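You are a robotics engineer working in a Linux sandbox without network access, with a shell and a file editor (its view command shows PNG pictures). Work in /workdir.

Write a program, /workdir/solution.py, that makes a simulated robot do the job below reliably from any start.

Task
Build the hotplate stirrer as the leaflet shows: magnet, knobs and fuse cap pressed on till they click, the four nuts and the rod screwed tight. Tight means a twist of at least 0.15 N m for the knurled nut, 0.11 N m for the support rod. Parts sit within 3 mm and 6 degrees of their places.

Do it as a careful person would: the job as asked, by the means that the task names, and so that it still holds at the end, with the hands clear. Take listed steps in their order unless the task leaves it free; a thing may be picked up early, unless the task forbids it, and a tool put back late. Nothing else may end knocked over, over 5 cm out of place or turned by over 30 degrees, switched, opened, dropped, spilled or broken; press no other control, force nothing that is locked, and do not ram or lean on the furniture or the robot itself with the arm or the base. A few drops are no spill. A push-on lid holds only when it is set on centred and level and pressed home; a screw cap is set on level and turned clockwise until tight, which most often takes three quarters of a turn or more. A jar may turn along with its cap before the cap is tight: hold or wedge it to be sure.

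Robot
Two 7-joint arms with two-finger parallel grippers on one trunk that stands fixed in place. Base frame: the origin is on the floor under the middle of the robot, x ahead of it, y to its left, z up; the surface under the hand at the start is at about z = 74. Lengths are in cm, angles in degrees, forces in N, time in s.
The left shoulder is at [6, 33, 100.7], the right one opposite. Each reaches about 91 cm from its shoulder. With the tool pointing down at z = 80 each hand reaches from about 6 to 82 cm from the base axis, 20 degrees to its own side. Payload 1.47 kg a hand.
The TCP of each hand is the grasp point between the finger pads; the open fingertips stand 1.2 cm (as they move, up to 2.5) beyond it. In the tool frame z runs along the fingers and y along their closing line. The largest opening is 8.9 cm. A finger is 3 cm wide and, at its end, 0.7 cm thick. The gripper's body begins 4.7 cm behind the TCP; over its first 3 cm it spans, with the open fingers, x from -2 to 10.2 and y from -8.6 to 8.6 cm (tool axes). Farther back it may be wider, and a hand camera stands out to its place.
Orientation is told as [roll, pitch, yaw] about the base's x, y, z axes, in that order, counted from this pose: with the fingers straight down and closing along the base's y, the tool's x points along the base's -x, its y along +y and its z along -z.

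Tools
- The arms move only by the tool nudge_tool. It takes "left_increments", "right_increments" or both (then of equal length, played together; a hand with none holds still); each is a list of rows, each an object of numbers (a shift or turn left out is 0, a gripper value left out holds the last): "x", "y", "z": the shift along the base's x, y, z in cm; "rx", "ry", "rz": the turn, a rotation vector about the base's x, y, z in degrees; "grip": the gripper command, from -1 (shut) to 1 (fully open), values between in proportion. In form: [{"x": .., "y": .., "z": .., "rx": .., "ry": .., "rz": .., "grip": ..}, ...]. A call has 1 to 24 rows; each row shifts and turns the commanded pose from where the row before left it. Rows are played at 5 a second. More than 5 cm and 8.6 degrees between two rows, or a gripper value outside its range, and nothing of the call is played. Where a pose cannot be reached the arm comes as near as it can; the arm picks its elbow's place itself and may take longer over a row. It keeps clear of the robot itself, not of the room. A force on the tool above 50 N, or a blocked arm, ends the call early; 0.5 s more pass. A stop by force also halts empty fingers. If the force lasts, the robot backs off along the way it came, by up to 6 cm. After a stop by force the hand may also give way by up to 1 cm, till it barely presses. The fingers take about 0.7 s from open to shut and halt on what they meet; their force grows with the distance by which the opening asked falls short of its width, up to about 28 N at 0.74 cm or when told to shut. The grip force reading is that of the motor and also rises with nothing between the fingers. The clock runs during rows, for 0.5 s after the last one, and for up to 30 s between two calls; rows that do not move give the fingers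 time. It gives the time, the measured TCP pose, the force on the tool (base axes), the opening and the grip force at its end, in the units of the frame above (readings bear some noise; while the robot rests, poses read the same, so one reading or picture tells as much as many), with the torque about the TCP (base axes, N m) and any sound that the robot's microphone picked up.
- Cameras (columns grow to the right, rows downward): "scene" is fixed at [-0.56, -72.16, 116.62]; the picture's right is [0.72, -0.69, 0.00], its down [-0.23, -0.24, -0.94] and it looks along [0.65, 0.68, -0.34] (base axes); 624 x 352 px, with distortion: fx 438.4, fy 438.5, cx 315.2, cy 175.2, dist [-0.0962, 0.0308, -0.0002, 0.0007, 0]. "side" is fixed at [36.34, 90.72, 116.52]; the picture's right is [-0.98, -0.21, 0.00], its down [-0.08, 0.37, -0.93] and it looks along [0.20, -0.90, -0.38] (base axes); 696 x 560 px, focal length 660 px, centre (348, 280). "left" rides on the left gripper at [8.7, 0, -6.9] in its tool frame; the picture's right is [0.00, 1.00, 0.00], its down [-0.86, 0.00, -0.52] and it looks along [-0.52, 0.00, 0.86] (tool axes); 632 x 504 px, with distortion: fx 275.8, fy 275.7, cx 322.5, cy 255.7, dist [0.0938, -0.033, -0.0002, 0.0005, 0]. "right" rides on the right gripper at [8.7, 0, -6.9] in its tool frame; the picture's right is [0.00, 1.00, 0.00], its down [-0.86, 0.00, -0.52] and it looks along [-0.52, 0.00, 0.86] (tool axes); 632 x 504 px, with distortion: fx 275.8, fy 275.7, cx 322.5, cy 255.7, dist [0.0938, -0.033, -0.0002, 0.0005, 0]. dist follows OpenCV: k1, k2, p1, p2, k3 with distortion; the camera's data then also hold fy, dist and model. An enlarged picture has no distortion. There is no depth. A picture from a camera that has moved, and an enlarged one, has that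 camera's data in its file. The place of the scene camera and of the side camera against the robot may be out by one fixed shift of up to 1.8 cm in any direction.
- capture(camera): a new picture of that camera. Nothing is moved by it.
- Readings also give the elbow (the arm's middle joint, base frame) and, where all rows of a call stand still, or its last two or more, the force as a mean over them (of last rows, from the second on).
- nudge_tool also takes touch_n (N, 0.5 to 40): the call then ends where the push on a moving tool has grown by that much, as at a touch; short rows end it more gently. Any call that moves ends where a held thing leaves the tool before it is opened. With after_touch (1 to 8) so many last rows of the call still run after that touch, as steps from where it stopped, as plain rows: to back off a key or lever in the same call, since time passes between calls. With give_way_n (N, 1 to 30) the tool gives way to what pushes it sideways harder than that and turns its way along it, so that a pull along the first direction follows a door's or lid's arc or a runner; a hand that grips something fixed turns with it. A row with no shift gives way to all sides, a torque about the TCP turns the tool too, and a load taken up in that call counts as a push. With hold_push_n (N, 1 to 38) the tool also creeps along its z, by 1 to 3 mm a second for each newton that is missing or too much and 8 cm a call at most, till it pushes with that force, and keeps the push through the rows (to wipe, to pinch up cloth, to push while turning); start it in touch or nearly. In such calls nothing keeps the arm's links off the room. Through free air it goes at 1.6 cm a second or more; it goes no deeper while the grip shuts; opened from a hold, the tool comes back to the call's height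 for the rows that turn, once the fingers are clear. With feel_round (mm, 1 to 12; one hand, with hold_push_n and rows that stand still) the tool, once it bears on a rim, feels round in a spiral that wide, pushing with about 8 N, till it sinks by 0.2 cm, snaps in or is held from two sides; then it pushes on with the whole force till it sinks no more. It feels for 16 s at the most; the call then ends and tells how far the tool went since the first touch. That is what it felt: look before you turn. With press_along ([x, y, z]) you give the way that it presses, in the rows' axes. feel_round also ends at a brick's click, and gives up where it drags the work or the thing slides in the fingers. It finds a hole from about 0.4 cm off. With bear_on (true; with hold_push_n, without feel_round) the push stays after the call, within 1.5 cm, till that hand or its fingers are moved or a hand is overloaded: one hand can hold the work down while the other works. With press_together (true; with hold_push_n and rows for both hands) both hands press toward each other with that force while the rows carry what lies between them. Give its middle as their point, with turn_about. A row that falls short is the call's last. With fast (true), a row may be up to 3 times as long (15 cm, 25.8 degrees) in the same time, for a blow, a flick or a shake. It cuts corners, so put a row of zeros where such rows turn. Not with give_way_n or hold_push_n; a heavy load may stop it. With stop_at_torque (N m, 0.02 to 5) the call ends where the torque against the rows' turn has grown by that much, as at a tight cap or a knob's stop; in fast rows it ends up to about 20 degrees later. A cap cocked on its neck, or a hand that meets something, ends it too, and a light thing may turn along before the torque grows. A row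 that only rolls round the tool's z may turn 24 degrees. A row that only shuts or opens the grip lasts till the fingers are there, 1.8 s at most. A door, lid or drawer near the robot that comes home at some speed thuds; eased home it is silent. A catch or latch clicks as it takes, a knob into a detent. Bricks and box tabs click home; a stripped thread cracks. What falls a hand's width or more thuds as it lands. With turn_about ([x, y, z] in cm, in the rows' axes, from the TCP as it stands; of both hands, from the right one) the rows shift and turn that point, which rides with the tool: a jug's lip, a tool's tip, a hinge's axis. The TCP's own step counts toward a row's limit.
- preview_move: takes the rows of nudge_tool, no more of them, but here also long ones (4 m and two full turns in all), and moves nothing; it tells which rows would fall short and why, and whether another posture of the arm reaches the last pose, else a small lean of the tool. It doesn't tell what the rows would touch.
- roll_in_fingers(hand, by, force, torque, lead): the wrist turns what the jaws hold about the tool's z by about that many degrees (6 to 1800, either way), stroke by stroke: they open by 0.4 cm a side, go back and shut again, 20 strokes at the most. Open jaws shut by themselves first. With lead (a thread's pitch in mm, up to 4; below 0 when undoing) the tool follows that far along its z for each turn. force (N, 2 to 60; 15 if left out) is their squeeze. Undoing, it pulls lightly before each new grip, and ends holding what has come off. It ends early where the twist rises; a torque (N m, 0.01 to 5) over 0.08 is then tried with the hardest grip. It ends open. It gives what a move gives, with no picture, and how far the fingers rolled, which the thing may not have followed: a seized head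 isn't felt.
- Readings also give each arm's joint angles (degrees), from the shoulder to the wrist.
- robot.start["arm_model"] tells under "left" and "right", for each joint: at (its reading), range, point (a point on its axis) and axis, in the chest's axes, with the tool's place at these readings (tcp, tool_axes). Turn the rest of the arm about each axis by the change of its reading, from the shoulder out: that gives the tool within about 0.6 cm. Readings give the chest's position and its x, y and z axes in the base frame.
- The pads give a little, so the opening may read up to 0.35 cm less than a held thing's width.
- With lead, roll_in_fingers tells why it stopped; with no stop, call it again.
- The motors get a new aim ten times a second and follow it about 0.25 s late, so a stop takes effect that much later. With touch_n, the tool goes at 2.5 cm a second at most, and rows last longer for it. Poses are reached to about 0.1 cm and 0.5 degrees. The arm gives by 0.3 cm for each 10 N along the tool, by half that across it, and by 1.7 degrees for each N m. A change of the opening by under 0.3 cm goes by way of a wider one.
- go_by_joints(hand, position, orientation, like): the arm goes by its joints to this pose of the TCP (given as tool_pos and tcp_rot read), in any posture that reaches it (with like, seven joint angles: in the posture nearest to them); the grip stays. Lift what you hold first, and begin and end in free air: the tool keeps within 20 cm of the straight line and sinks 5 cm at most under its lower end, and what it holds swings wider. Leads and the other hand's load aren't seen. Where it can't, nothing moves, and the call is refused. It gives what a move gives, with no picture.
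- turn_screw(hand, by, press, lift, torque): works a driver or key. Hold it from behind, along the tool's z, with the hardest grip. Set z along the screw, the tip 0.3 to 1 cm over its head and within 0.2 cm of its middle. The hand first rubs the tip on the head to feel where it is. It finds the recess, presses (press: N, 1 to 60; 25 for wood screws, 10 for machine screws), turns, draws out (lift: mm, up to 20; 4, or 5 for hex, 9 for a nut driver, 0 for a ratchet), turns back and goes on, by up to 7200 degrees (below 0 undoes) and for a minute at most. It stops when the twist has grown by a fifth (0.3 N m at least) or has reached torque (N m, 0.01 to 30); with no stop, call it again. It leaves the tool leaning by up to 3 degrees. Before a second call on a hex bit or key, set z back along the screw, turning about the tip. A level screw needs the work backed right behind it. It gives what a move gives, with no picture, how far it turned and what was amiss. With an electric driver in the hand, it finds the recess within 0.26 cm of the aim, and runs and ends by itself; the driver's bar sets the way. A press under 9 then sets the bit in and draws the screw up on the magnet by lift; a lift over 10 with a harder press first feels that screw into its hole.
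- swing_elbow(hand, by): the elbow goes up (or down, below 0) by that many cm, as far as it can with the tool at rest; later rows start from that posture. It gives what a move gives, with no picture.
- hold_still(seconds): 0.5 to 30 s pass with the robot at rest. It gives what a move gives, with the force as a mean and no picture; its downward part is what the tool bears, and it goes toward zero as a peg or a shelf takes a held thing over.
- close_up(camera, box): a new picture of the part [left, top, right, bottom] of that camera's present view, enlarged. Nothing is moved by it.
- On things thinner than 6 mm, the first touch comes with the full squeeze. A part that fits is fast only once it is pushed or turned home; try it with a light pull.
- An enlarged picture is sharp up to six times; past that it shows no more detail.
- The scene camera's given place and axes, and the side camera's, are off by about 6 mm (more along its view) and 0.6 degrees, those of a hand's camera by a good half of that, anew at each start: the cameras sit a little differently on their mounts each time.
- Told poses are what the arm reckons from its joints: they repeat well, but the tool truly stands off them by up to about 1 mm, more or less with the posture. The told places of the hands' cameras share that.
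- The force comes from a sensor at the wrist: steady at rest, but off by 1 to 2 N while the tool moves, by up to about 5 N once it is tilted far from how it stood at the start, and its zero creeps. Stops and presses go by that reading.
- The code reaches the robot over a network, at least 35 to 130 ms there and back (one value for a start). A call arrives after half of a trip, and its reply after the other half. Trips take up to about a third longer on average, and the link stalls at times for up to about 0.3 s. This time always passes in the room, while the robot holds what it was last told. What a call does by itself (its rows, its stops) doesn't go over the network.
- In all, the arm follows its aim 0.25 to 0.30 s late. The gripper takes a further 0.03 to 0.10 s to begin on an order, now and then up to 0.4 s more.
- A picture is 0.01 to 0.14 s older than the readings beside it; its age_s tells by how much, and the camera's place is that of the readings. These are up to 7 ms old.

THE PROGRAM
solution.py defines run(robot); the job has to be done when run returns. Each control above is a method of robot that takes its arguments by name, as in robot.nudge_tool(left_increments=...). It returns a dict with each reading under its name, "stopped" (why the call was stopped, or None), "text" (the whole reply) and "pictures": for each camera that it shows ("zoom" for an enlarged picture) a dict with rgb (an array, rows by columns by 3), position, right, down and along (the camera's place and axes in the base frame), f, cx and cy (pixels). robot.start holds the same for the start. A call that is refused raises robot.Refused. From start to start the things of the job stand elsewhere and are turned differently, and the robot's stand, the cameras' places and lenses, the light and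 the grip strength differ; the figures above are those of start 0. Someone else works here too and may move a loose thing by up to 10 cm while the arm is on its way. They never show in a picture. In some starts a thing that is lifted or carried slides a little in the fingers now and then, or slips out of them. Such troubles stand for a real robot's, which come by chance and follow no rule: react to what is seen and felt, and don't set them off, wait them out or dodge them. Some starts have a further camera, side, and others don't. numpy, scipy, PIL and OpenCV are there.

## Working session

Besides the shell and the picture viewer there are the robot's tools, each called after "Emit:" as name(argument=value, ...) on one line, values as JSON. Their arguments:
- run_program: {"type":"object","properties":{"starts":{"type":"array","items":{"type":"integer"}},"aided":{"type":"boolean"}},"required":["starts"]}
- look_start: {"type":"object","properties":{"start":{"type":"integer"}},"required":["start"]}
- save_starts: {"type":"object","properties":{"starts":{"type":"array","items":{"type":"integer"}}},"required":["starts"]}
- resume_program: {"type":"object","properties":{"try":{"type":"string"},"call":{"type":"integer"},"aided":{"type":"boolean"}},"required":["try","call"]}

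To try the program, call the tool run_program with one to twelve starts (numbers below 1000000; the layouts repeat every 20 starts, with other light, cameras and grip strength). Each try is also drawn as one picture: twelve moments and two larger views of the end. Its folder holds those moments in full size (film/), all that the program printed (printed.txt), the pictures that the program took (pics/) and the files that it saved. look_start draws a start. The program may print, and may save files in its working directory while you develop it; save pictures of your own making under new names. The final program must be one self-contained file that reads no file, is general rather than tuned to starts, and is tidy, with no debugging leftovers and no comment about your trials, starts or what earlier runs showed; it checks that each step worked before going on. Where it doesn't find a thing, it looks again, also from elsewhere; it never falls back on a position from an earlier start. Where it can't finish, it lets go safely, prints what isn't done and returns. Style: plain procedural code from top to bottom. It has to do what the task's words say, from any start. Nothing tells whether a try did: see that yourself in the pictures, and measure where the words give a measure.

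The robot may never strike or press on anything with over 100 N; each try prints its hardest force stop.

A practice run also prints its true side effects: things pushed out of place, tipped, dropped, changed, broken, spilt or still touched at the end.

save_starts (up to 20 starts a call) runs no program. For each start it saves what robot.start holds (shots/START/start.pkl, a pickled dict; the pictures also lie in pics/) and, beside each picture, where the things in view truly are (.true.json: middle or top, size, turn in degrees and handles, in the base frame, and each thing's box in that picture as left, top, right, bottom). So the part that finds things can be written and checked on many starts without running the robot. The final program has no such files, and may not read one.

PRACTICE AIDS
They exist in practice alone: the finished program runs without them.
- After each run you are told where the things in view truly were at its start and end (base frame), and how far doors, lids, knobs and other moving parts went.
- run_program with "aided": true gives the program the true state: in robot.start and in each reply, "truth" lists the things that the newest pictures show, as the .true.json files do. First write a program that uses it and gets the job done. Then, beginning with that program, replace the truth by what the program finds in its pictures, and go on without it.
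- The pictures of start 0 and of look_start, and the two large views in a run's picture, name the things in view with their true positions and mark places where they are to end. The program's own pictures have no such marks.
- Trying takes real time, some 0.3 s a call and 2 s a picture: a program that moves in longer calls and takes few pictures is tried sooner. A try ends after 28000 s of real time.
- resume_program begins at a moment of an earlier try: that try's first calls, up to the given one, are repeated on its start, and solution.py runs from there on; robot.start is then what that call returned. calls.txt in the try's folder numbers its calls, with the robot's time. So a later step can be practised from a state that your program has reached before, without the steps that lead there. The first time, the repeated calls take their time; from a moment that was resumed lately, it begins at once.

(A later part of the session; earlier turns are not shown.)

```bash
cd /workdir; cat src/85_screw.py src/90_job.py
```

```text
# ---------------------------------------------------------------- screwing

# For what is screwed: the z in the housing at which its thread begins, the pitch, and the twist that counts as tight.
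THREADS = {'nut': (8.95, 0.1, 0.15), 'rod': (6.6, 0.125, 0.11)}
LAST_TURN = 30


def free_windings(job, hand, point, width, things):
    """The two ends of the widest sweep that a hand pointing down at a point has room for, in clockwise order."""
    runs, points = [[]], hand_points(width)
    for wound in range(15, 340, 9):
        if arm_room(job, hand, pointing_down(job, hand, point, wound), points, things).min() > 0:
            runs[-1].append(wound)
        else:
            runs.append([])
    sweep = max(runs, key=len)
    if len(sweep) < 7:
        raise RuntimeError('there is no room to turn the hand')
    return (sweep[-1], sweep[0])[::SIDE[hand]]


def roll_by(job, hand, angle, sink=0.0, **options):
    """Turns a hand that points down clockwise by an angle, while it sinks. Tells whether it was stopped."""
    count = max(1, int(np.ceil(abs(angle) / 24)))
    return play(job, hand, [dict(rz=-angle / count, z=-sink / count)] * count, **options)


def shut_on(job, hand, kind):
    play(job, hand, [grip_row(0)])
    if abs(width_of(job, hand) - GRIPS[kind][0][4]) > 0.3:
        raise RuntimeError(f'the fingers missed the {kind}')


def loosen(job, hand, kind):
    play(job, hand, [grip_row(GRIPS[kind][0][4] + LOOSE)])


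def screw_down(job, seat):
    """Turns the held thing down its thread, stroke by stroke, till it is stiff. The fingers end loose round it."""
    hand, held = job['hand'], job['held']
    kind, foot, tool = held['thing']['kind'], held['thing']['pose'][:3, 3], tool_of(job, hand)
    pitch, depth, top = THREADS[kind][1], max(0, foot[2] - seat[2, 3]), np.r_[foot[:2], tool[2, 3]]
    start, end = free_windings(job, hand, top - [0, 0, depth - 0.1], held['width'] + LOOSE, all_but(job, held['thing']))
    if kind == 'rod':
        # The rod must not be let go before its thread has caught.
        angles = np.arange(0, max(9, SIDE[hand] * (wound_now(job, hand) - end)), 8)
        stroke = [pose_of(foot, turn([0, 0, -angle])) @ shifted(tool, -foot - [0, 0, pitch * angle / 360]) for angle in angles]
        play(job, hand, rows_along(stroke), stop_at_torque=0.06)
    job['held'], turned, stiff = None, 0, 0
    while True:
        loosen(job, hand, kind)
        if SIDE[hand] * (wound_now(job, hand) - end) < LAST_TURN + 20:
            roll_by(job, hand, SIDE[hand] * (wound_now(job, hand) - start))
        wound = wound_now(job, hand)
        goal = pointing_down(job, hand, top - [0, 0, min(depth, pitch * turned / 360)], wound)
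        if off_by(tool_of(job, hand), goal) > 0.25:
            move_to(job, hand, goal)
        if stiff == (2 if pitch * turned / 360 > 0.75 * depth - 0.1 else 4) or turned > 3200:
            return
        shut_on(job, hand, kind)
        sweep = SIDE[hand] * (wound - end)
        stiff = stiff + 1 if roll_by(job, hand, sweep, pitch * sweep / 360, stop_at_torque=0.06) else 0
        turned += max(20, SIDE[hand] * (wound - wound_now(job, hand)))


def tighten_nut(job):
    """Twists the nut with the hardest grip till the wrist feels more than the twist that counts as tight."""
    hand = job['hand']
    tool, beyond = tool_of(job, hand), 0.055
    for _ in range(10):
        shut_on(job, hand, 'nut')
        stopped = play(job, hand, [dict(rz=-2.0)] * 20, stop_at_torque=THREADS['nut'][2] + beyond)
        play(job, hand, [dict(rz=-1.5)] * 5)
        loaded = twist_felt(job)
        loosen(job, hand, 'nut')
        # A nut that is down on the plate goes on bearing a twist; a jolt can stop the hand at one that is not.
        twist = abs(loaded - twist_felt(job))
        if twist > (0.08 if stopped else THREADS['nut'][2] + 0.025):
            return
        beyond *= 0.7 if twist > 0.08 else 1
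        move_to(job, hand, tool)
    raise RuntimeError('the nut does not get tight')


def helping_pose(job, hand, rod):
    """The pose with which a hand best leans in to take the rod by its middle."""
    points, best = hand_points(3.0), (np.inf, None)
    things = all_but(job, rod) + [dict(kind='hand', pose=tool_of(job, OTHER[hand]))]
    for way, lean, height in product(range(0, 360, 10), (50, 60, 70), (8.5, 10, 11.5)):
        place = carry(rod['pose'], [0, 0, height])
        tools = [pose_of(place, turn([0, 0, way - angle]) @ turn([0, -lean, 0]) @ DOWN) for angle in (0, LAST_TURN)]
        tools += [tools[0] @ pose_of([0, 0, -back]) for back in (5, 12)]
        spare, wound = np.array([(spare_reach(job, hand, tool), winding(job, hand, tool)) for tool in tools]).T
        aside = abs(wrapped(way - LAST_TURN / 2 + 30 * SIDE[hand] - heading(place - job['shoulder'][hand])))
        failures = sum(other == hand and off_by(tools[0], pose) < 5 for other, pose in job['failed'])
        cost = aside / 30 + abs(lean - 60) / 40 + 0.3 * max(0, 6 - spare.min()) + 2 * failures
        if cost < best[0] and spare.min() > 1.5 and np.abs(wound - 180).max() < 160 and np.ptp(wound) < 90:
            room = min(arm_room(job, hand, tool, points, things).min() for tool in tools)
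            best = min(best, (cost + 2 * (2 - room) if room > 0.3 else np.inf, tools[0]), key=first)
    if best[1] is None:
        raise RuntimeError('there is no room for a second hand at the rod')
    return best[1]


def twist_felt(job):
    """The twist about the vertical that both wrists feel together."""
    return sum(job['read'][hand + '_torque'][2] for hand in SIDE)


def tighten_rod(job, rod):
    """One hand slips on the smooth rod before it is tight, so the other takes it lower down and both twist it."""
    upper, lower = job['hand'], OTHER[job['hand']]
    roll_by(job, upper, SIDE[upper] * (wound_now(job, upper) - 180) - LAST_TURN / 2)
    move_to(job, upper, pointing_down(job, upper, carry(rod['pose'], [0, 0, 20.6]), wound_now(job, upper)))
    tool = helping_pose(job, lower, rod)
    job['trying'] = (lower, tool)
    try:
        travel(job, lower, tool @ pose_of([0, 0, -12]), 3.0)
        move_to(job, lower, tool @ pose_of([0, 0, -5]))
        if move_to(job, lower, tool, 0.5, touch_n=5) or off_by(tool_of(job, lower), tool) > 1:
            raise RuntimeError('the second hand did not get to the rod')
        twists = []
        while len(twists) < 6:
            for hand in SIDE:
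                shut_on(job, hand, 'rod')
            play_both(job, {hand: [dict(rz=-LAST_TURN / 20)] * 20 for hand in SIDE})
            loaded = twist_felt(job)
            play_both(job, {hand: [grip_row(2.5)] for hand in SIDE})
            twists.append(loaded - twist_felt(job))
            play_both(job, {hand: [dict(rz=LAST_TURN / 4)] * 4 for hand in SIDE})
            if len(twists) > 1 and max(twists) > THREADS['rod'][2] + 0.015:
                return
        raise RuntimeError('the rod does not get tight')
    finally:
        loosen(job, lower, 'rod')
        move_to(job, lower, within_reach(job, lower, tool_of(job, lower) @ pose_of([0, 0, -12])))
        park(job, lower)


# ---------------------------------------------------------------- the job

# The steps in the leaflet's order. Each has a kind, the x, y and z of its foot in the housing once it is home,
# the z at which it first meets its seat, and the force with which it is pushed there.
STEPS = [('fuse', 11.31, -5, 5.8, 8.0, 4), ('board', -9.0, 0, 3.6, 4.5, 6), ('motor', 2.11, 0, 1.4, 2.3, 8),
         ('cap', 11.31, -5, 7.5, 9.0, 16), ('panel', -8.9, 0, 5.8, 7.4, 5), ('magnet', 2.11, 0, 4.6, 5.55, 12),
         ('red knob', -9.6, 4.62, 6.2, 7.4, 16), ('blue knob', -9.6, -4.62, 6.2, 7.4, 16),
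         ('shield', 2.11, 0, 5.8, 9.33, 4), *[('spacer', x, y, 5.95, 9.33, 4) for x, y in STUDS],
         ('heater', 2.11, 0, 7.95, 9.33, 6), *[('nut', x, y, 8.3, 9.33, 4) for x, y in STUDS],
         ('top', 2.11, 0, 7.45, 9.33, 4), ('rod', 11.31, 5, 5.8, 7.1, 4)]
CLICKING = ('cap', 'magnet', 'red knob', 'blue knob')


def new_job(robot):
    start = robot.start
    job = dict(robot=robot, read={}, things=[], hand='left', held=None, trying=None, clicked=False, housing_astray=True,
               setbacks=0, surveys=0, drags=0, failed=[], mistaken=[], tint={})
    note(job, start)
    job['shoulder'] = {hand: np.array(start['chest position']) + [6, 33 * side, 0] for hand, side in SIDE.items()}
    job['lens'] = {hand: start['pictures'][hand] for hand in SIDE}
    job['camera'] = {hand: np.linalg.inv(tool_of(job, hand)) @ make_view(job['lens'][hand])['camera'] for hand in SIDE}
    job['camera_error'] = {hand: np.eye(4) for hand in SIDE}
    job['certainty'] = {hand: np.diag(1 / np.r_[0.07, 0.07, 0.05, np.radians([0.25] * 3)] ** 2) for hand in SIDE}
    job['calibrated'] = {hand: 0.0 for hand in SIDE}
    return job


def seat_of(job, step, z=None):
    return things_of(job, 'housing')[0]['pose'] @ pose_of([step[1], step[2], step[3] if z is None else z])


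def squared_up(kind, pose, seat):
    """A seat's pose, turned as nearly like a thing's pose as the thing's symmetry allows."""
    own = heading(pose[:3, 0] + np.cross(pose[:3, 1], [0, 0, 1]))
    return flat_pose(*seat[:3, 3], own + (wrapped(heading(seat[:3, 0]) - own, SYMMETRY[kind]) if kind in SYMMETRY else 0))


def is_at(kind, pose, seat, above=0.25):
    """Whether a thing stands square on a seat, or at most some way above it."""
    turned = np.linalg.norm(turn_vector(squared_up(kind, pose, seat)[:3, :3] @ pose[:3, :3].T))
    return gap(pose[:3, 3], seat[:3, 3]) < 0.5 and -0.4 < pose[2, 3] - seat[2, 3] < above and turned < 5


def set_housing(job):
    """Drags the housing by its divider to where the arms reach all its seats. Tells whether it stands there."""
    housing = fetch(job, 'housing')
    place = housing_place(job)
    if gap(place[:3, 3], housing['pose'][:3, 3]) < 0.9 + 0.5 * job['drags'] or job['drags'] > 4:
        # The other hand measures it too, which teaches that hand how its camera sits.
        return inspect(job, housing, [OTHER[job['hand']]])
    job['drags'] += 1
    for thing in in_the_way(job, place):
        if inspect(job, thing):
            set_aside(job, thing, ['right'], [dict(housing, pose=place)])
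    move = plan(job, housing, grasps_of('housing', 35), [(0, place)])
    if move is None:
        raise RuntimeError('the housing cannot be taken')
    pick(job, housing, move)
    shift = place[:3, 3] - housing['pose'][:3, 3]
    shift_by(job, move['hand'], shift * (1 + 0.6 / np.linalg.norm(shift)), 0.6, touch_n=30)
    let_go(job)
    return False


def put_in(job, step, put):
    """Brings the held thing over its seat, lowers it and pushes it as deep as it goes without turning."""
    kind, _, _, foot, rim, push = step
    held, hand = job['held'], job['hand']
    foot = THREADS[kind][0] if kind in THREADS else foot
    rise = max(rim, 5.0) + 1.2 - foot
    travel(job, hand, shifted(put, [0, 0, rise]))
    for _ in range(3):
        check_hold(job)
        track_housing(job, hand)
        seat = squared_up(kind, held['thing']['pose'], seat_of(job, step, foot))
        put = seat @ np.linalg.inv(held['pose'])
        settle(job, hand, shifted(put, [0, 0, rise]), held['pose'][:3, 3])
        if not move_to(job, hand, shifted(put, [0, 0, rim - foot + 0.5]), 0.4, touch_n=4):
            settle(job, hand, shifted(put, [0, 0, rim - foot + 0.5]), held['pose'][:3, 3])
            shift_by(job, hand, [0, 0, foot - rim - 0.75], 0.12, touch_n=2.5)
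        margin = min(0.6 * (rim - foot), max(0.3, 0.2 * (rim - foot)))
        feel = dict(feel_round=3) if held['thing']['pose'][2, 3] > seat[2, 3] + margin else {}
        play(job, hand, [{}] * 5, hold_push_n=push, press_along=[0, 0, -1], **feel)
        if held['thing']['pose'][2, 3] < seat[2, 3] + margin or (kind in CLICKING and job['clicked']):
            return
        shift_by(job, hand, [0, 0, seat[2, 3] + rise - held['thing']['pose'][2, 3]], 0.5, touch_n=9)
    raise RuntimeError(f'the {kind} does not go into its seat')


def press_home(job, step):
    """Presses on a thing with shut fingers till it clicks."""
    kind = step[0]
    top = seat_of(job, step, step[3] + BOUNDS[kind][5] + tip_reach(0))
    options = [(0, pose @ pose_of([0, 0, 0], DOWN)) for pose in like_poses('cap', top)]
    for hand in sorted(SIDE, key=lambda hand: hand != job['hand']):
        tool = best_tool(job, hand, options, 100, hand_points(0), [thing for thing in job['things'] if thing['kind'] != kind], 9)[1]
        if tool is not None:
            take_turn(job, hand)
            travel(job, hand, shifted(tool, [0, 0, 2]), 0)
            shift_by(job, hand, [0, 0, -2.3], 0.12, touch_n=3)
            for force in (15, 28):
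                if not job['clicked']:
                    play(job, hand, [{}] * 6, hold_push_n=force)
            shift_by(job, hand, [0, 0, 4], 1.0)
            return
    raise RuntimeError(f'no hand reaches the {kind}')


def seen_home(job, thing, step):
    """Whether a thing sits in its seat, as seen from where the hand is or else from two sides."""
    kind = thing['kind']
    seat = squared_up(kind, thing['pose'], seat_of(job, step))
    thing['pose'] = seat
    if kind == 'top':
        return inspect(job, thing) and is_at(kind, thing['pose'], seat, 0.4) and tilt_of(thing['pose']) < 2
    view = look(job, job['hand'], middle_of(kind, seat), np.linalg.norm(BOUNDS[kind][1::2] * [1, 1, 0.5]) + 1.5, thing)
    pose, support = fit([view], SHAPES[kind], seat, [0.05, 0.05, 0.4, 1, 1, 1], 0.25)
    return (support > 0.5 and is_at(kind, pose, seat)) or (inspect(job, thing) and is_at(kind, thing['pose'], seat))


def build_in(job, step):
    """One go at a step. Tells whether the step is done."""
    kind = step[0]
    thing = fetch(job, kind)
    home, seat = seat_of(job, step), seat_of(job, step, THREADS[kind][0] if kind in THREADS else None)
    started = is_at(kind, thing['pose'], home, seat[2, 3] - home[2, 3] + 0.25)
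    job['clicked'] = job['clicked'] and started
    if kind == 'top':
        carry_top(job, thing, seat)
    elif kind in THREADS or not started:
        grasps = grasps_of(kind, 0 if kind in (*CLICKING, *THREADS, 'shield', 'heater') else 35)
        move = plan(job, thing, grasps, [(0, pose) for pose in like_poses(kind, seat) if pose[2, 2] > 0])
        if move is None and kind in ON_MAT:
            raise RuntimeError(f'no hand can bring the {kind} to its seat')
        if move is None or (move['cost'] > 6 and not thing.get('set_aside') and kind not in ON_MAT):
            set_aside(job, thing, [hand for hand in SIDE if reach_over(job, hand, seat[:3, 3] + [0, 0, 5]) > 1.5] or SIDE)
            return False
        pick(job, thing, move)
        if not started:
            lift(job)
            put_in(job, step, move['put'])
        if kind in THREADS:
            screw_down(job, seat_of(job, step))
            thing['pose'][2, 3] = home[2, 3]
            tighten_nut(job) if kind == 'nut' else tighten_rod(job, thing)
        let_go(job)
    job['trying'] = None
    if not seen_home(job, thing, step):
        raise RuntimeError(f'the {kind} is not in its seat')
    if kind in CLICKING and not job['clicked']:
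        press_home(job, step)
    thing['seat'] = np.linalg.inv(things_of(job, 'housing')[0]['pose']) @ squared_up(kind, thing['pose'], seat_of(job, step))
    job['clicked'] = False
    return True


def persevere(job, step):
    """Goes at a step, with the housing in place, till it is done or has failed too often."""
    failures = (RuntimeError, job['robot'].Refused)
    troubled = False
    for _ in range(12):
        try:
            if troubled:
                recover(job)
            troubled = False
            if job['housing_astray']:
                job['housing_astray'] = not set_housing(job)
            elif build_in(job, step):
                return
        except failures as trouble:
            print('setback:', trouble)
            troubled = True
    raise LookupError(f'the {step[0]} could not be built in')


def run(robot):
    job = new_job(robot)
    for done, step in enumerate(STEPS):
        try:
            persevere(job, step)
        except LookupError as trouble:
            print(f'Stopped: {trouble}. Not done:', ', '.join(step[0] for step in STEPS[done:]))
            break
    for hand in SIDE:
        try:
            if held_by(job, hand):
                recover(job)
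            park(job, hand)
        except (RuntimeError, robot.Refused) as trouble:
            print(f'The {hand} hand is not clear:', trouble)
```

```bash
cd /workdir; cat src/10_shapes.py src/40_room.py
```

```text
# ---------------------------------------------------------------- shapes
# A shape stands on its origin, with z up. Its edges are rings (x, y, radius, z), frames (x0, x1, y0, y1, z, corner),
# lines (two ends) and the sides of its posts. Its solids are posts (x, y, radius, z0, z1) and blocks (x0 ... z1).
# step is the spacing of the points along its edges, rough how far the real edges may stray from them.
# The x of the housing, the board and the panel points to the stirrer's rear.

TABLE = 74.0
MAT = 0.6
HOLES = [(5.0, 5.0), (5.0, -5.0), (-5.0, 5.0), (-5.0, -5.0)]
STUDS = [(2.11 + x, y) for x, y in HOLES]
# The gripper's body, the box on its back and its camera, in the tool frame.
HAND_BLOCKS = [(-2, 2.2, -4.6, 4.6, -7.7, -4.7), (-3, 3, -4.6, 4.6, -14, -7.7), (-5, -3, -2.5, 2.5, -11.5, -7.3),
               (3, 6, -2, 2, -10.5, -7.5), (6, 10.2, -2.3, 2.3, -10, -5.9)]
SHAPES = {
    'hand': dict(blocks=HAND_BLOCKS + [(-1.6, 1.6, -3.8, 3.8, -3, 2.6), (-1.3, 1.3, -5.5, 5.5, -6.5, -2.4)],
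                 posts=[(0, 0, 5.2, -30, -14)]),
    'housing': dict(
        step=0.5, rough=0.04,
        frames=[(-12.86, 12.86, -7.76, 7.76, 5.75, 1.4), (-4.93, 9.49, -7.32, 7.32, 5.75, 0.9),
                (-12.33, -5.48, -7.32, 7.32, 5.75, 0.9)],
        rings=[(2.11, 0, 2.58, 2.29), (2.11, 0, 2.28, 2.29), (11.31, 5, 1.19, 7.1), (11.31, 5, 0.41, 7.1)]
        + [(x, y, 0.24, 9.32) for x, y in STUDS],
        posts=[(x, y, 0.3, 5.8, 9.3) for x, y in STUDS] + [(x, y, 0.88, 1.5, 5.8) for x, y in STUDS]
        + [(11.31, 5, 1.19, 5.8, 7.1), (11.31, -5, 1.07, 5.8, 7.3), (11.31, -5, 0.6, 7.3, 8.0)],
        blocks=[(-12.4, 12.4, 7.32, 7.76, 0, 5.72), (-12.4, 12.4, -7.76, -7.32, 0, 5.72),
                (-12.86, -12.33, -7.3, 7.3, 0, 5.72), (9.49, 12.86, -7.3, 7.3, 0, 5.72),
                (-5.48, -4.93, -7.3, 7.3, 0, 5.72), (-12.4, 12.4, -7.3, 7.3, 0, 1.4)]),
    'spacer': dict(
        step=0.12, rough=0.025, posts=[(0, 0, 0.8, 0, 2.0)],
        rings=[(0, 0, 0.8, 0.08), (0, 0, 0.78, 1.96), (0, 0, 0.35, 0.07), (0, 0, 0.35, 1.93)]),
    'nut': dict(
        step=0.12, rough=0.05, posts=[(0, 0, 1.08, 0, 1.0)],
        rings=[(0, 0, 1.03, 0.04), (0, 0, 1.03, 0.96), (0, 0, 0.33, 0.02), (0, 0, 0.33, 0.98)]),
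    'red knob': dict(step=0.12, rough=0.07, posts=[(0, 0, 1.47, 0, 1.78)], rings=[(0, 0, 1.43, 0), (0, 0, 1.46, 1.75)]),
    'cap': dict(step=0.1, rough=0.06, posts=[(0, 0, 1.03, 0, 2.0)], rings=[(0, 0, 1.0, 0), (0, 0, 1.02, 1.97)]),
    'magnet': dict(
        step=0.2, rough=0.03, posts=[(0, 0, 2.39, 0, 1.0)],
        rings=[(0, 0, 2.39, 0), (0, 0, 2.39, 1.0), (0, 0, 1.08, 1.0), (0, 0, 0.42, 1.0)]),
    'motor': dict(
        step=0.2, rough=0.03, posts=[(0, 0, 2.19, 0, 2.85), (0, 0, 0.25, 3.1, 4.1)],
        rings=[(0, 0, 2.19, z) for z in (0.2, 0.79, 2.18, 2.82)] + [(0, 0, 1.99, 3.03), (0, 0, 0.61, 3.11)]),
    'fuse': dict(step=0.06, rough=0.02, posts=[(0, 0, 0.31, 1.2, 3.15)], rings=[(0, 0, 0.24, 3.2), (0, 0, 0.31, 2.54)]),
    'rod': dict(
        step=0.3, rough=0.03, posts=[(0, 0, 0.5, 2.9, 21.1), (0, 0, 1.1, 1.3, 2.85)],
        rings=[(0, 0, 0.41, 21.2), (0, 0, 1.06, 2.9), (0, 0, 1.1, 1.3)]),
    'board': dict(
        step=0.3, rough=0.035,
        frames=[(-2.8, 2.8, -6.5, 6.5, 0.16, 0.4), (-0.885, 0.885, -1.78, 1.78, 1.98, 0.1), (1.55, 2.4, 2.2, 3.4, 1.0, 0.05)]
        + [(-1.29, 0.09, y - 0.69, y + 0.69, 1.15, 0.1) for y in (-4.62, 4.62)],
        rings=[(1.8, -5.57, 0.25, 0.16), (1.8, 5.57, 0.25, 0.16)],
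        posts=[(-0.6, -4.62, 0.29, 1.15, 3.77), (-0.6, 4.62, 0.29, 1.15, 3.77)],
        blocks=[(-2.8, 2.8, -6.5, 6.5, 0, 0.16), (-0.885, 0.885, -1.78, 1.78, 0.1, 1.98), (1.55, 2.4, 2.2, 3.4, 0.1, 1.0),
                (-1.29, 0.09, -5.31, -3.93, 0.1, 1.15), (-1.29, 0.09, 3.93, 5.31, 0.1, 1.15)]),
    'panel': dict(
        step=0.3, rough=0.035, frames=[(-3.8, 3.8, -7.59, 7.59, 0.33, 0.9), (-1.4, 1.13, -2.09, 2.09, 1.25, 0.2)],
        rings=[(-0.68, y, radius, 0.33) for y in (-4.6, 4.6) for radius in (1.76, 2.24)],
        blocks=[(-3.8, 3.8, -7.59, 7.59, 0, 0.33), (-1.3, 1.1, -2.09, 2.09, 0.3, 1.25)]),
    'shield': dict(
        step=0.4, rough=0.04, frames=[(-6.6, 6.6, -6.6, 6.6, 0.94, 0.3), (-6.6, 6.6, -6.6, 6.6, 0, 0.3)],
        rings=[(x, y, 0.36, 0.13) for x, y in HOLES],
        blocks=[(-6.6, 6.6, -6.6, 6.6, 0, 0.13), (-6.6, -6.45, -6.6, 6.6, 0, 0.94), (6.45, 6.6, -6.6, 6.6, 0, 0.94),
                (-6.6, 6.6, -6.6, -6.45, 0, 0.94), (-6.6, 6.6, 6.45, 6.6, 0, 0.94)]),
    'heater': dict(
        step=0.4, rough=0.04, frames=[(-6.3, 6.3, -6.3, 6.3, 0.34, 0.7)],
        rings=[(x, y, 0.366, 0.34) for x, y in HOLES] + [(0, 0, 0.99, 1.5), (0, 0, 4.19, 0.87), (0, 0, 2.56, 0.93)],
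        posts=[(0, 0, 0.99, 0.34, 1.5)], blocks=[(-6.3, 6.3, -6.3, 6.3, 0, 0.34)]),
    'top': dict(
        step=0.4, rough=0.05, frames=[(-6.79, 6.79, -6.79, 6.79, 2.3, 1.0), (-6.8, 6.8, -6.8, 6.8, 0, 1.0)],
        blocks=[(-6.8, 6.8, -6.8, 6.8, 0, 2.3)]),
    'parts mat': dict(
        step=0.7, rough=0.08,
        frames=[(-16.5, 16.5, -16.5, 16.5, MAT, 1.2), (0.7, 3.7, -12.1, -3.1, 1.4, 0.1), (9.6, 13.6, -11.1, -4.1, 1.4, 0.1)],
        posts=[(-4.9, y, 0.25, MAT, 1.3) for y in (11.9, 5.9, -0.1, -6.1)],
        blocks=[(-16.5, 16.5, -16.5, 16.5, 0, MAT), (0.7, 3.7, -12.1, -3.1, 0, 1.4), (9.6, 13.6, -11.1, -4.1, 0, 1.4)]),
    'plates mat': dict(
        step=0.7, rough=0.08, frames=[(-16.5, 16.5, -16.5, 16.5, MAT, 1.2)],
        posts=[(-4, -4.5, 0.77, MAT, 1.76), (-5.8, -12.5, 1.28, MAT, 1.9)],
        blocks=[(-16.5, 16.5, -16.5, 16.5, 0, MAT), (-12, -5, 5, 12, 0, 2.2), (5, 12, 5, 12, 0, 2.2), (5, 12, -12, -5, 0, 4.1)]),
    'tray': dict(step=0.7, rough=0.1, frames=[(-21.3, 21.3, -7, 7, MAT, 1.2)], blocks=[(-21.3, 21.3, -7, 7, 0, 2.2)]),
    'leaflet': dict(
        step=0.7, rough=0.1, lines=[(0, -21, 0.3, 0, 21, 0.3), (0, -21, 0.3, 15.4, -21, 28), (0, 21, 0.3, 15.4, 21, 28)],
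        blocks=[(1.3 * i, 19, -21, 21, 0, 2.4 * (i + 1)) for i in range(13)]),
}
SHAPES['blue knob'] = SHAPES['red knob']


def bounds_of(shape):
    """The block that holds all the solids of a shape."""
    solids = np.array(shape.get('blocks', []) + [(x - r, x + r, y - r, y + r, z0, z1) for x, y, r, z0, z1 in shape.get('posts', [])])
    return np.where([1, 0, 1, 0, 1, 0], solids.min(0), solids.max(0))


BOUNDS = {kind: bounds_of(shape) for kind, shape in SHAPES.items()}



# ---------------------------------------------------------------- reach and room

SIDE = {'left': 1, 'right': -1}
OTHER = {'left': 'right', 'right': 'left'}
DOWN = np.diag([-1.0, 1.0, -1.0])
ARM_LENGTH, WRIST_OFFSET, HAND_LENGTH = 64.9, 7.6, 24.7


def wrist_of(job, hand, tool):
    """The middle of the wrist, which stands off the tool's axis toward the shoulder."""
    shoulder = local(tool, job['shoulder'][hand])
    return carry(tool, WRIST_OFFSET * direction(heading(shoulder)) - [0, 0, HAND_LENGTH])


def spare_reach(job, hand, tool):
    """By how much the arm could stretch further; below 0 where it is too short, too folded or too far across the trunk."""
    arm = wrist_of(job, hand, tool) - job['shoulder'][hand]
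    return min(ARM_LENGTH - np.linalg.norm(arm), np.linalg.norm(arm) - 18, (75 + SIDE[hand] * heading(arm)) / 3)


def winding(job, hand, tool):
    """How far the last joint is turned: between its stops near 5 and 355, where the camera is toward the shoulder."""
    return SIDE[hand] * heading(local(tool, job['shoulder'][hand])) % 360


def pointing_down(job, hand, position, wound, lean=0.0):
    """A tool pose with a given winding, leaning away from the shoulder."""
    away = heading(position - job['shoulder'][hand])
    return pose_of(position, turn(-lean * direction(away + 90)) @ turn([0, 0, away + SIDE[hand] * wound]) @ DOWN)


def surface(shape, step, margin):
    """Points on the solids of a shape, each with the margin that it needs as a fourth number."""
    ticks = lambda a, b: np.linspace(a, b, 2 + int((b - a) / step))
    points = []
    for x0, x1, y0, y1, z0, z1 in shape.get('blocks', ()):
        grid = np.stack(np.meshgrid(ticks(x0, x1), ticks(y0, y1), ticks(z0, z1)), -1).reshape(-1, 3)
        points += list(grid[((grid == [x0, y0, z0]) | (grid == [x1, y1, z1])).any(1)])
    for x, y, radius, z0, z1 in shape.get('posts', ()):
        points += [radius * direction(way) + [x, y, z] for way in range(0, 360, 30) for z in ticks(z0, z1)]
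    return np.column_stack([points, np.full(len(points), margin)])


def hand_points(width):
    """Points all over a hand at an opening, in the tool frame."""
    blocks = finger_shape(width)['blocks']
    wrist = [[0, 0, -z, 5.2] for z in range(15, 28, 2)]
    return np.vstack([surface(dict(blocks=blocks[0::4] + blocks[1::4]), 0.45, 0.07),
                      surface(dict(blocks=blocks[2::4] + blocks[3::4]), 0.9, 0.3),
                      surface(dict(blocks=HAND_BLOCKS), 1.3, 0.7), wrist])


def distance_to(shape, points):
    """How far points, given in the frame of a shape, lie outside its solids."""
    overs = [np.maximum(np.array(block[0::2]) - points, points - block[1::2]) for block in shape.get('blocks', ())]
    overs += [np.column_stack([gap(points.T, (x, y)) - radius, np.maximum(z0 - points[:, 2], points[:, 2] - z1)])
              for x, y, radius, z0, z1 in shape.get('posts', ())]
    return np.min([np.linalg.norm(np.maximum(over, 0), axis=1) + np.minimum(over.max(1), 0) for over in overs], 0)


def room_at(things, points, margins):
    """How much room each point has to the table and the things, beyond its margin; 2 cm at the most."""
    room = np.minimum(points[:, 2] - TABLE - margins, 2.0)
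    for thing in things:
        shape, inner = SHAPES[thing['kind']], local(thing['pose'], points)
        bounds = BOUNDS[thing['kind']]
        near = np.maximum(bounds[0::2] - inner, inner - bounds[1::2]).max(1) < margins + 2
        if near.any():
            room[near] = np.minimum(room[near], distance_to(shape, inner[near]) - margins[near])
    return room


def arm_room(job, hand, tool, points, things):
    """The room of points given in the tool frame, and of the forearm."""
    wrist = wrist_of(job, hand, tool)
    along = job['shoulder'][hand] + [0, 0, 10] - wrist
    forearm = wrist + np.outer(np.arange(0, 30, 3), along / np.linalg.norm(along))
    return room_at(things, np.vstack([carry(tool, points[:, :3]), forearm]), np.r_[points[:, 3], np.full(len(forearm), 5.5)])


def ground_at(job, places):
    """The height of the table or of the mats, with all that is fixed on them, under each place."""
    heights = np.full(len(places), TABLE)
    for thing in things_of(job, 'plates mat', 'parts mat', 'tray'):
        shape, (x, y, _) = SHAPES[thing['kind']], local(thing['pose'], places).T
        for x0, x1, y0, y1, _, top in shape['blocks'] + [(a - r, a + r, b - r, b + r, 0, z) for a, b, r, _, z in shape.get('posts', ())]:
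            heights = np.maximum(heights, (TABLE + top) * ((x > x0) & (x < x1) & (y > y0) & (y < y1)))
    return heights


def things_of(job, *kinds):
    return [thing for thing in job['things'] if thing['kind'] in kinds]


def all_but(job, subject):
    return [thing for thing in job['things'] if thing is not subject]
```

```bash
cd /workdir; cat sec.sh; cat dev_shim.py; ls runs/026_start177 | head -30; cat runs/026_start177/printed.txt | head -60
```

```text
#!/bin/bash
# sec.sh run_start from_call to_call [width]
awk -v a=$2 -v b=$3 '{n=substr($1,2)+0; if (n>=a && n<=b) print}' /workdir/runs/$1/trace.txt | sed -E 's/ q\[[^]]*\]//g; s/ T\[[^]]*\]//g; s/   \. nudge//; s/^\[([0-9]+) ([0-9]+) [0-9]+\]/\1/; s/\x27//g; s/, /,/g; s/hold_push_n/HP/; s/press_together: True/PT/; s/turn_about/ta/; s/stopped in row/STOP/' | cut -c1-${4:-230}


# ======== development shim (not part of the final program)
import time as _time, pickle as _pickle, os as _os, sys as _sys
np.set_printoptions(precision=2, suppress=True, linewidth=220)
_T0 = _time.time(); _D = dict(calls=0, t=0.0, n=0, log=open('trace.txt', 'w'), truth={})
_NAME = {'housing':'hotplate housing','top':'white top plate','board':'circuit board','panel':'control panel','motor':'stirrer motor','magnet':'ring magnet','red knob':'red knob','blue knob':'blue knob','cap':'fuse cap','spacer':'ceramic spacer','shield':'heat shield','heater':'heater plate','fuse':'fuse'}
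def _log(*a):
    print('[%d %.0f %.0f]' % (_D['calls'], _D['t'], _time.time() - _T0), *a, file=_D['log'], flush=True)
class _Robot:
    def __init__(self, robot): self.r = robot; self.start = robot.start; self.Refused = robot.Refused
    def __getattr__(self, name):
        def call(**kw):
            try: reply = getattr(self.r, name)(**kw)
            except self.r.Refused as e:
                _log('REFUSED', name, e); raise
            if reply.get('time_s', 0) > CAP: raise KeyError('robot time cap')
            _D['calls'] += 1; _D['t'] = reply.get('time_s', _D['t'])
            if 'truth' in reply: _D['truth'] = reply['truth']
            extra = [l[:170] for l in reply['text'].split('\n') if not l.startswith(('left', 'right', 'time', 'chest', 'stopped', 'stops so'))]
            if name != 'close_up':
                hs = [h for h in ('left', 'right') if h + '_increments' in kw or kw.get('hand') == h]
                n = len(kw.get(hs[0] + '_increments', [])) if hs else 0
                opts = {k: (np.round(v, 1).tolist() if isinstance(v, list) else v) for k, v in kw.items() if not k.endswith('increments') and k not in ('press_along', 'like')}
                _log('   .', name[:5], n, opts or '', *['%s %s %s F%s T%s w%.2f/%.0f q%s' % (h[0], reply[h + '_tool_pos'], reply[h + '_tcp_rot'], reply.get(h + '_mean force', reply[h + '_ft_force']), reply[h + '_torque'], reply[h + '_width'], reply[h + '_finger_force'], [round(q) for q in reply[h + '_joint angles']]) for h in hs], (reply['stopped'] or '')[:90], extra or '')
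            return reply
        return call
def _pp(kind, pose):
    return '%s yaw %.1f tilt %.1f' % (middle_of(kind, pose), heading(pose[:3, 0]), tilt_of(pose))
def _kind(shape): return next((k for k, s in SHAPES.items() if s is shape), None)
def _draw(view, shape, pose):
    im = (255 * (view['rgb'] / 255.) ** .7).astype(np.uint8)
    P, N, _ = visible_edges(view, shape, pose)
    if len(P) >= 3:
        off, cl = nearest_edges(view, P, N, shape['rough']); px, sc = project(view, P)
        for p, o, c, s in zip(px, off, cl, sc):
            cv2.circle(im, tuple(int(v) for v in np.round(p * 8)), 11, (0, 255, 0) if c > .5 and abs(o) < 1.3 * max(shape['rough'], .8 / s) else (255, 0, 255), -1, cv2.LINE_AA, 3)
    return cv2.resize(im, (474, 378), interpolation=cv2.INTER_AREA)
def _report(tag, views, kind, guess, pose, support, extra=None):
    _D['n'] += 1
    tr = [t for t in _D['truth'] if t['name'] == _NAME.get(kind)]
    tr = min(tr, key=lambda t: gap(t['centre'], middle_of(kind, pose))) if tr else None
    _log(tag, '#%d' % _D['n'], kind, _pp(kind, pose), 'support %.2f' % support, 'moved', middle_of(kind, pose) - guess, ('TRUE %s %.0f T%.0f' % (tr['centre'], wrapped(tr['yaw'] + 90), tr['tilt'])) if tr else '')
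    _os.makedirs('fits', exist_ok=True)
    cv2.imwrite('fits/%03d_%s_%s.jpg' % (_D['n'], tag, kind.replace(' ', '')), np.hstack([_draw(v, SHAPES[kind], pose) for v in views])[..., ::-1])
    slim = [dict({k: v[k] for k in ('camera', 'f', 'centre', 'hidden_by', 'tool')}, png=cv2.imencode('.jpg', v['rgb'], [cv2.IMWRITE_JPEG_QUALITY, 96])[1]) for v in views]
    _pickle.dump(dict(tag=tag, kind=kind, views=slim, guess=guess, pose=pose, support=support, truth=tr, extra=extra), open('fits/%03d.pkl' % _D['n'], 'wb'))
_fit, _measure = fit, measure
def fit(views, shape, guess, slack, reach=0.3, axes=np.eye(3)):
    pose, support = _fit(views, shape, guess, slack, reach, axes); who = _sys._getframe(1).f_code.co_name
    if who in ('check_hold', 'seen_home', 'lower_plate'):
        _report(who, views, _kind(shape), middle_of(_kind(shape), guess), pose, support, (guess, slack, reach, axes))
    return pose, support
_best_fit = best_fit
def best_fit(views, shape, guesses, slack, reach):
    pose, support = _best_fit(views, shape, guesses, slack, reach)
    if _sys._getframe(1).f_code.co_name == 'track_housing':
        _report('track_housing', views, 'housing', middle_of('housing', guesses[0]), pose, support, (guesses[0], slack, reach, np.eye(3)))
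    return pose, support
def measure(views, kind, middle, span):
    pose, support = _measure(views, kind, middle, span)
    if _sys._getframe(1).f_code.co_name == 'inspect': _report('inspect', views, kind, middle, pose, support)
    return pose, support
def _wrap(name, after=None):
    inner = globals()[name]
    def outer(job, *a, **k):
        t0 = _time.process_time()
        if not after: _log(name, *[x['kind'] if isinstance(x, dict) and 'kind' in x else x for x in a if isinstance(x, (str, tuple)) or (isinstance(x, dict) and 'kind' in x)])
        try: out = inner(job, *a, **k)
        except Exception as e:
            if name in ('build_in', 'set_housing', 'recover'): _log('TROUBLE in', name, repr(e))
            raise
        if after: _log(name, after(job, out, *a), 'cpu %.1f' % (_time.process_time() - t0))
        return out
    globals()[name] = outer
for _n in ('pick', 'lift', 'put_in', 'set_down', 'let_go', 'screw_down', 'press_home', 'recover', 'build_in', 'set_housing', 'carry_top', 'ease', 'set_aside', 'tighten_nut', 'tighten_rod'): _wrap(_n)
_wrap('plan', lambda job, m, *a: m and '%s cost %.1f lean %.0f drop %.2f take %s w%.0f put %s w%.0f' % (m['hand'], m['cost'], 180 - tilt_of(m['grasp']['pose']), m['grasp']['drop'], m['take'][:3, 3], winding(job, m['hand'], m['take']), m['put'][:3, 3], winding(job, m['hand'], m['put'])))
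_wrap('survey', lambda job, out: ' '.join('%s(%.0f,%.0f)' % (t['kind'], *t['pose'][:2, 3]) for t in job['things'] if 'seat' not in t) + ' calibrated %s' % job['calibrated'])
_wrap('housing_place', lambda job, out: out[:2, 3] - things_of(job, 'housing')[0]['pose'][:2, 3])
_wrap('helping_pose', lambda job, out, *a: '%s z%s x%s' % (out[:3, 3], out[:3, 2], out[:3, 0]))
_wrap('free_windings', lambda job, out, *a: out)
_wrap('plate_way', lambda job, out, *a: ' '.join('%s %s z%s x%s' % (h, o[:3, 3], o[:3, 2], o[:3, 0]) for h, o in out[1].items()))
_persevere, _new_job, _run = persevere, new_job, run
def persevere(job, step):
    _pickle.dump({k: v for k, v in job.items() if k != 'robot'}, open('job_%03d_%s.pkl' % (_D['calls'], step[0].replace(' ', '')), 'wb'))
    _persevere(job, step)
    _log('DONE', step[0])
def new_job(robot):
    if not RESUME: return _new_job(robot)
    job = _pickle.load(open(RESUME, 'rb')); job['robot'] = robot; note(job, robot.start); return job
def run(robot):
    global STEPS
    STEPS = pick_steps(robot, STEPS)
    try: _run(_Robot(robot))
    finally: print('robot time %.0f, real %.0f, cpu %.0f, calls %d, MB %d' % (_D['t'], _time.time() - _T0, _time.process_time(), _D['calls'], __import__('resource').getrusage(0).ru_maxrss / 1024))
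calls.txt
film
film.png
fits
job_000_fuse.pkl
job_107_board.pkl
job_134_motor.pkl
job_178_cap.pkl
pics
printed.txt
solution.py
trace.txt
setback: the cap cannot be taken where it is
setback: the cap cannot be taken where it is
setback: the cap cannot be taken where it is
setback: the cap cannot be taken where it is
setback: the cap cannot be taken where it is
setback: the fingers missed the cap
setback: the fingers missed the cap
setback: the fingers missed the cap
setback: the fingers missed the cap
setback: the fingers missed the cap
setback: the fingers missed the cap
Stopped: the cap could not be built in. Not done: cap, panel, magnet, red knob, blue knob, shield, spacer, spacer, spacer, spacer, heater, nut, nut, nut, nut, top, rod
robot time 768, real 1459, cpu 252, calls 316, MB 238
```

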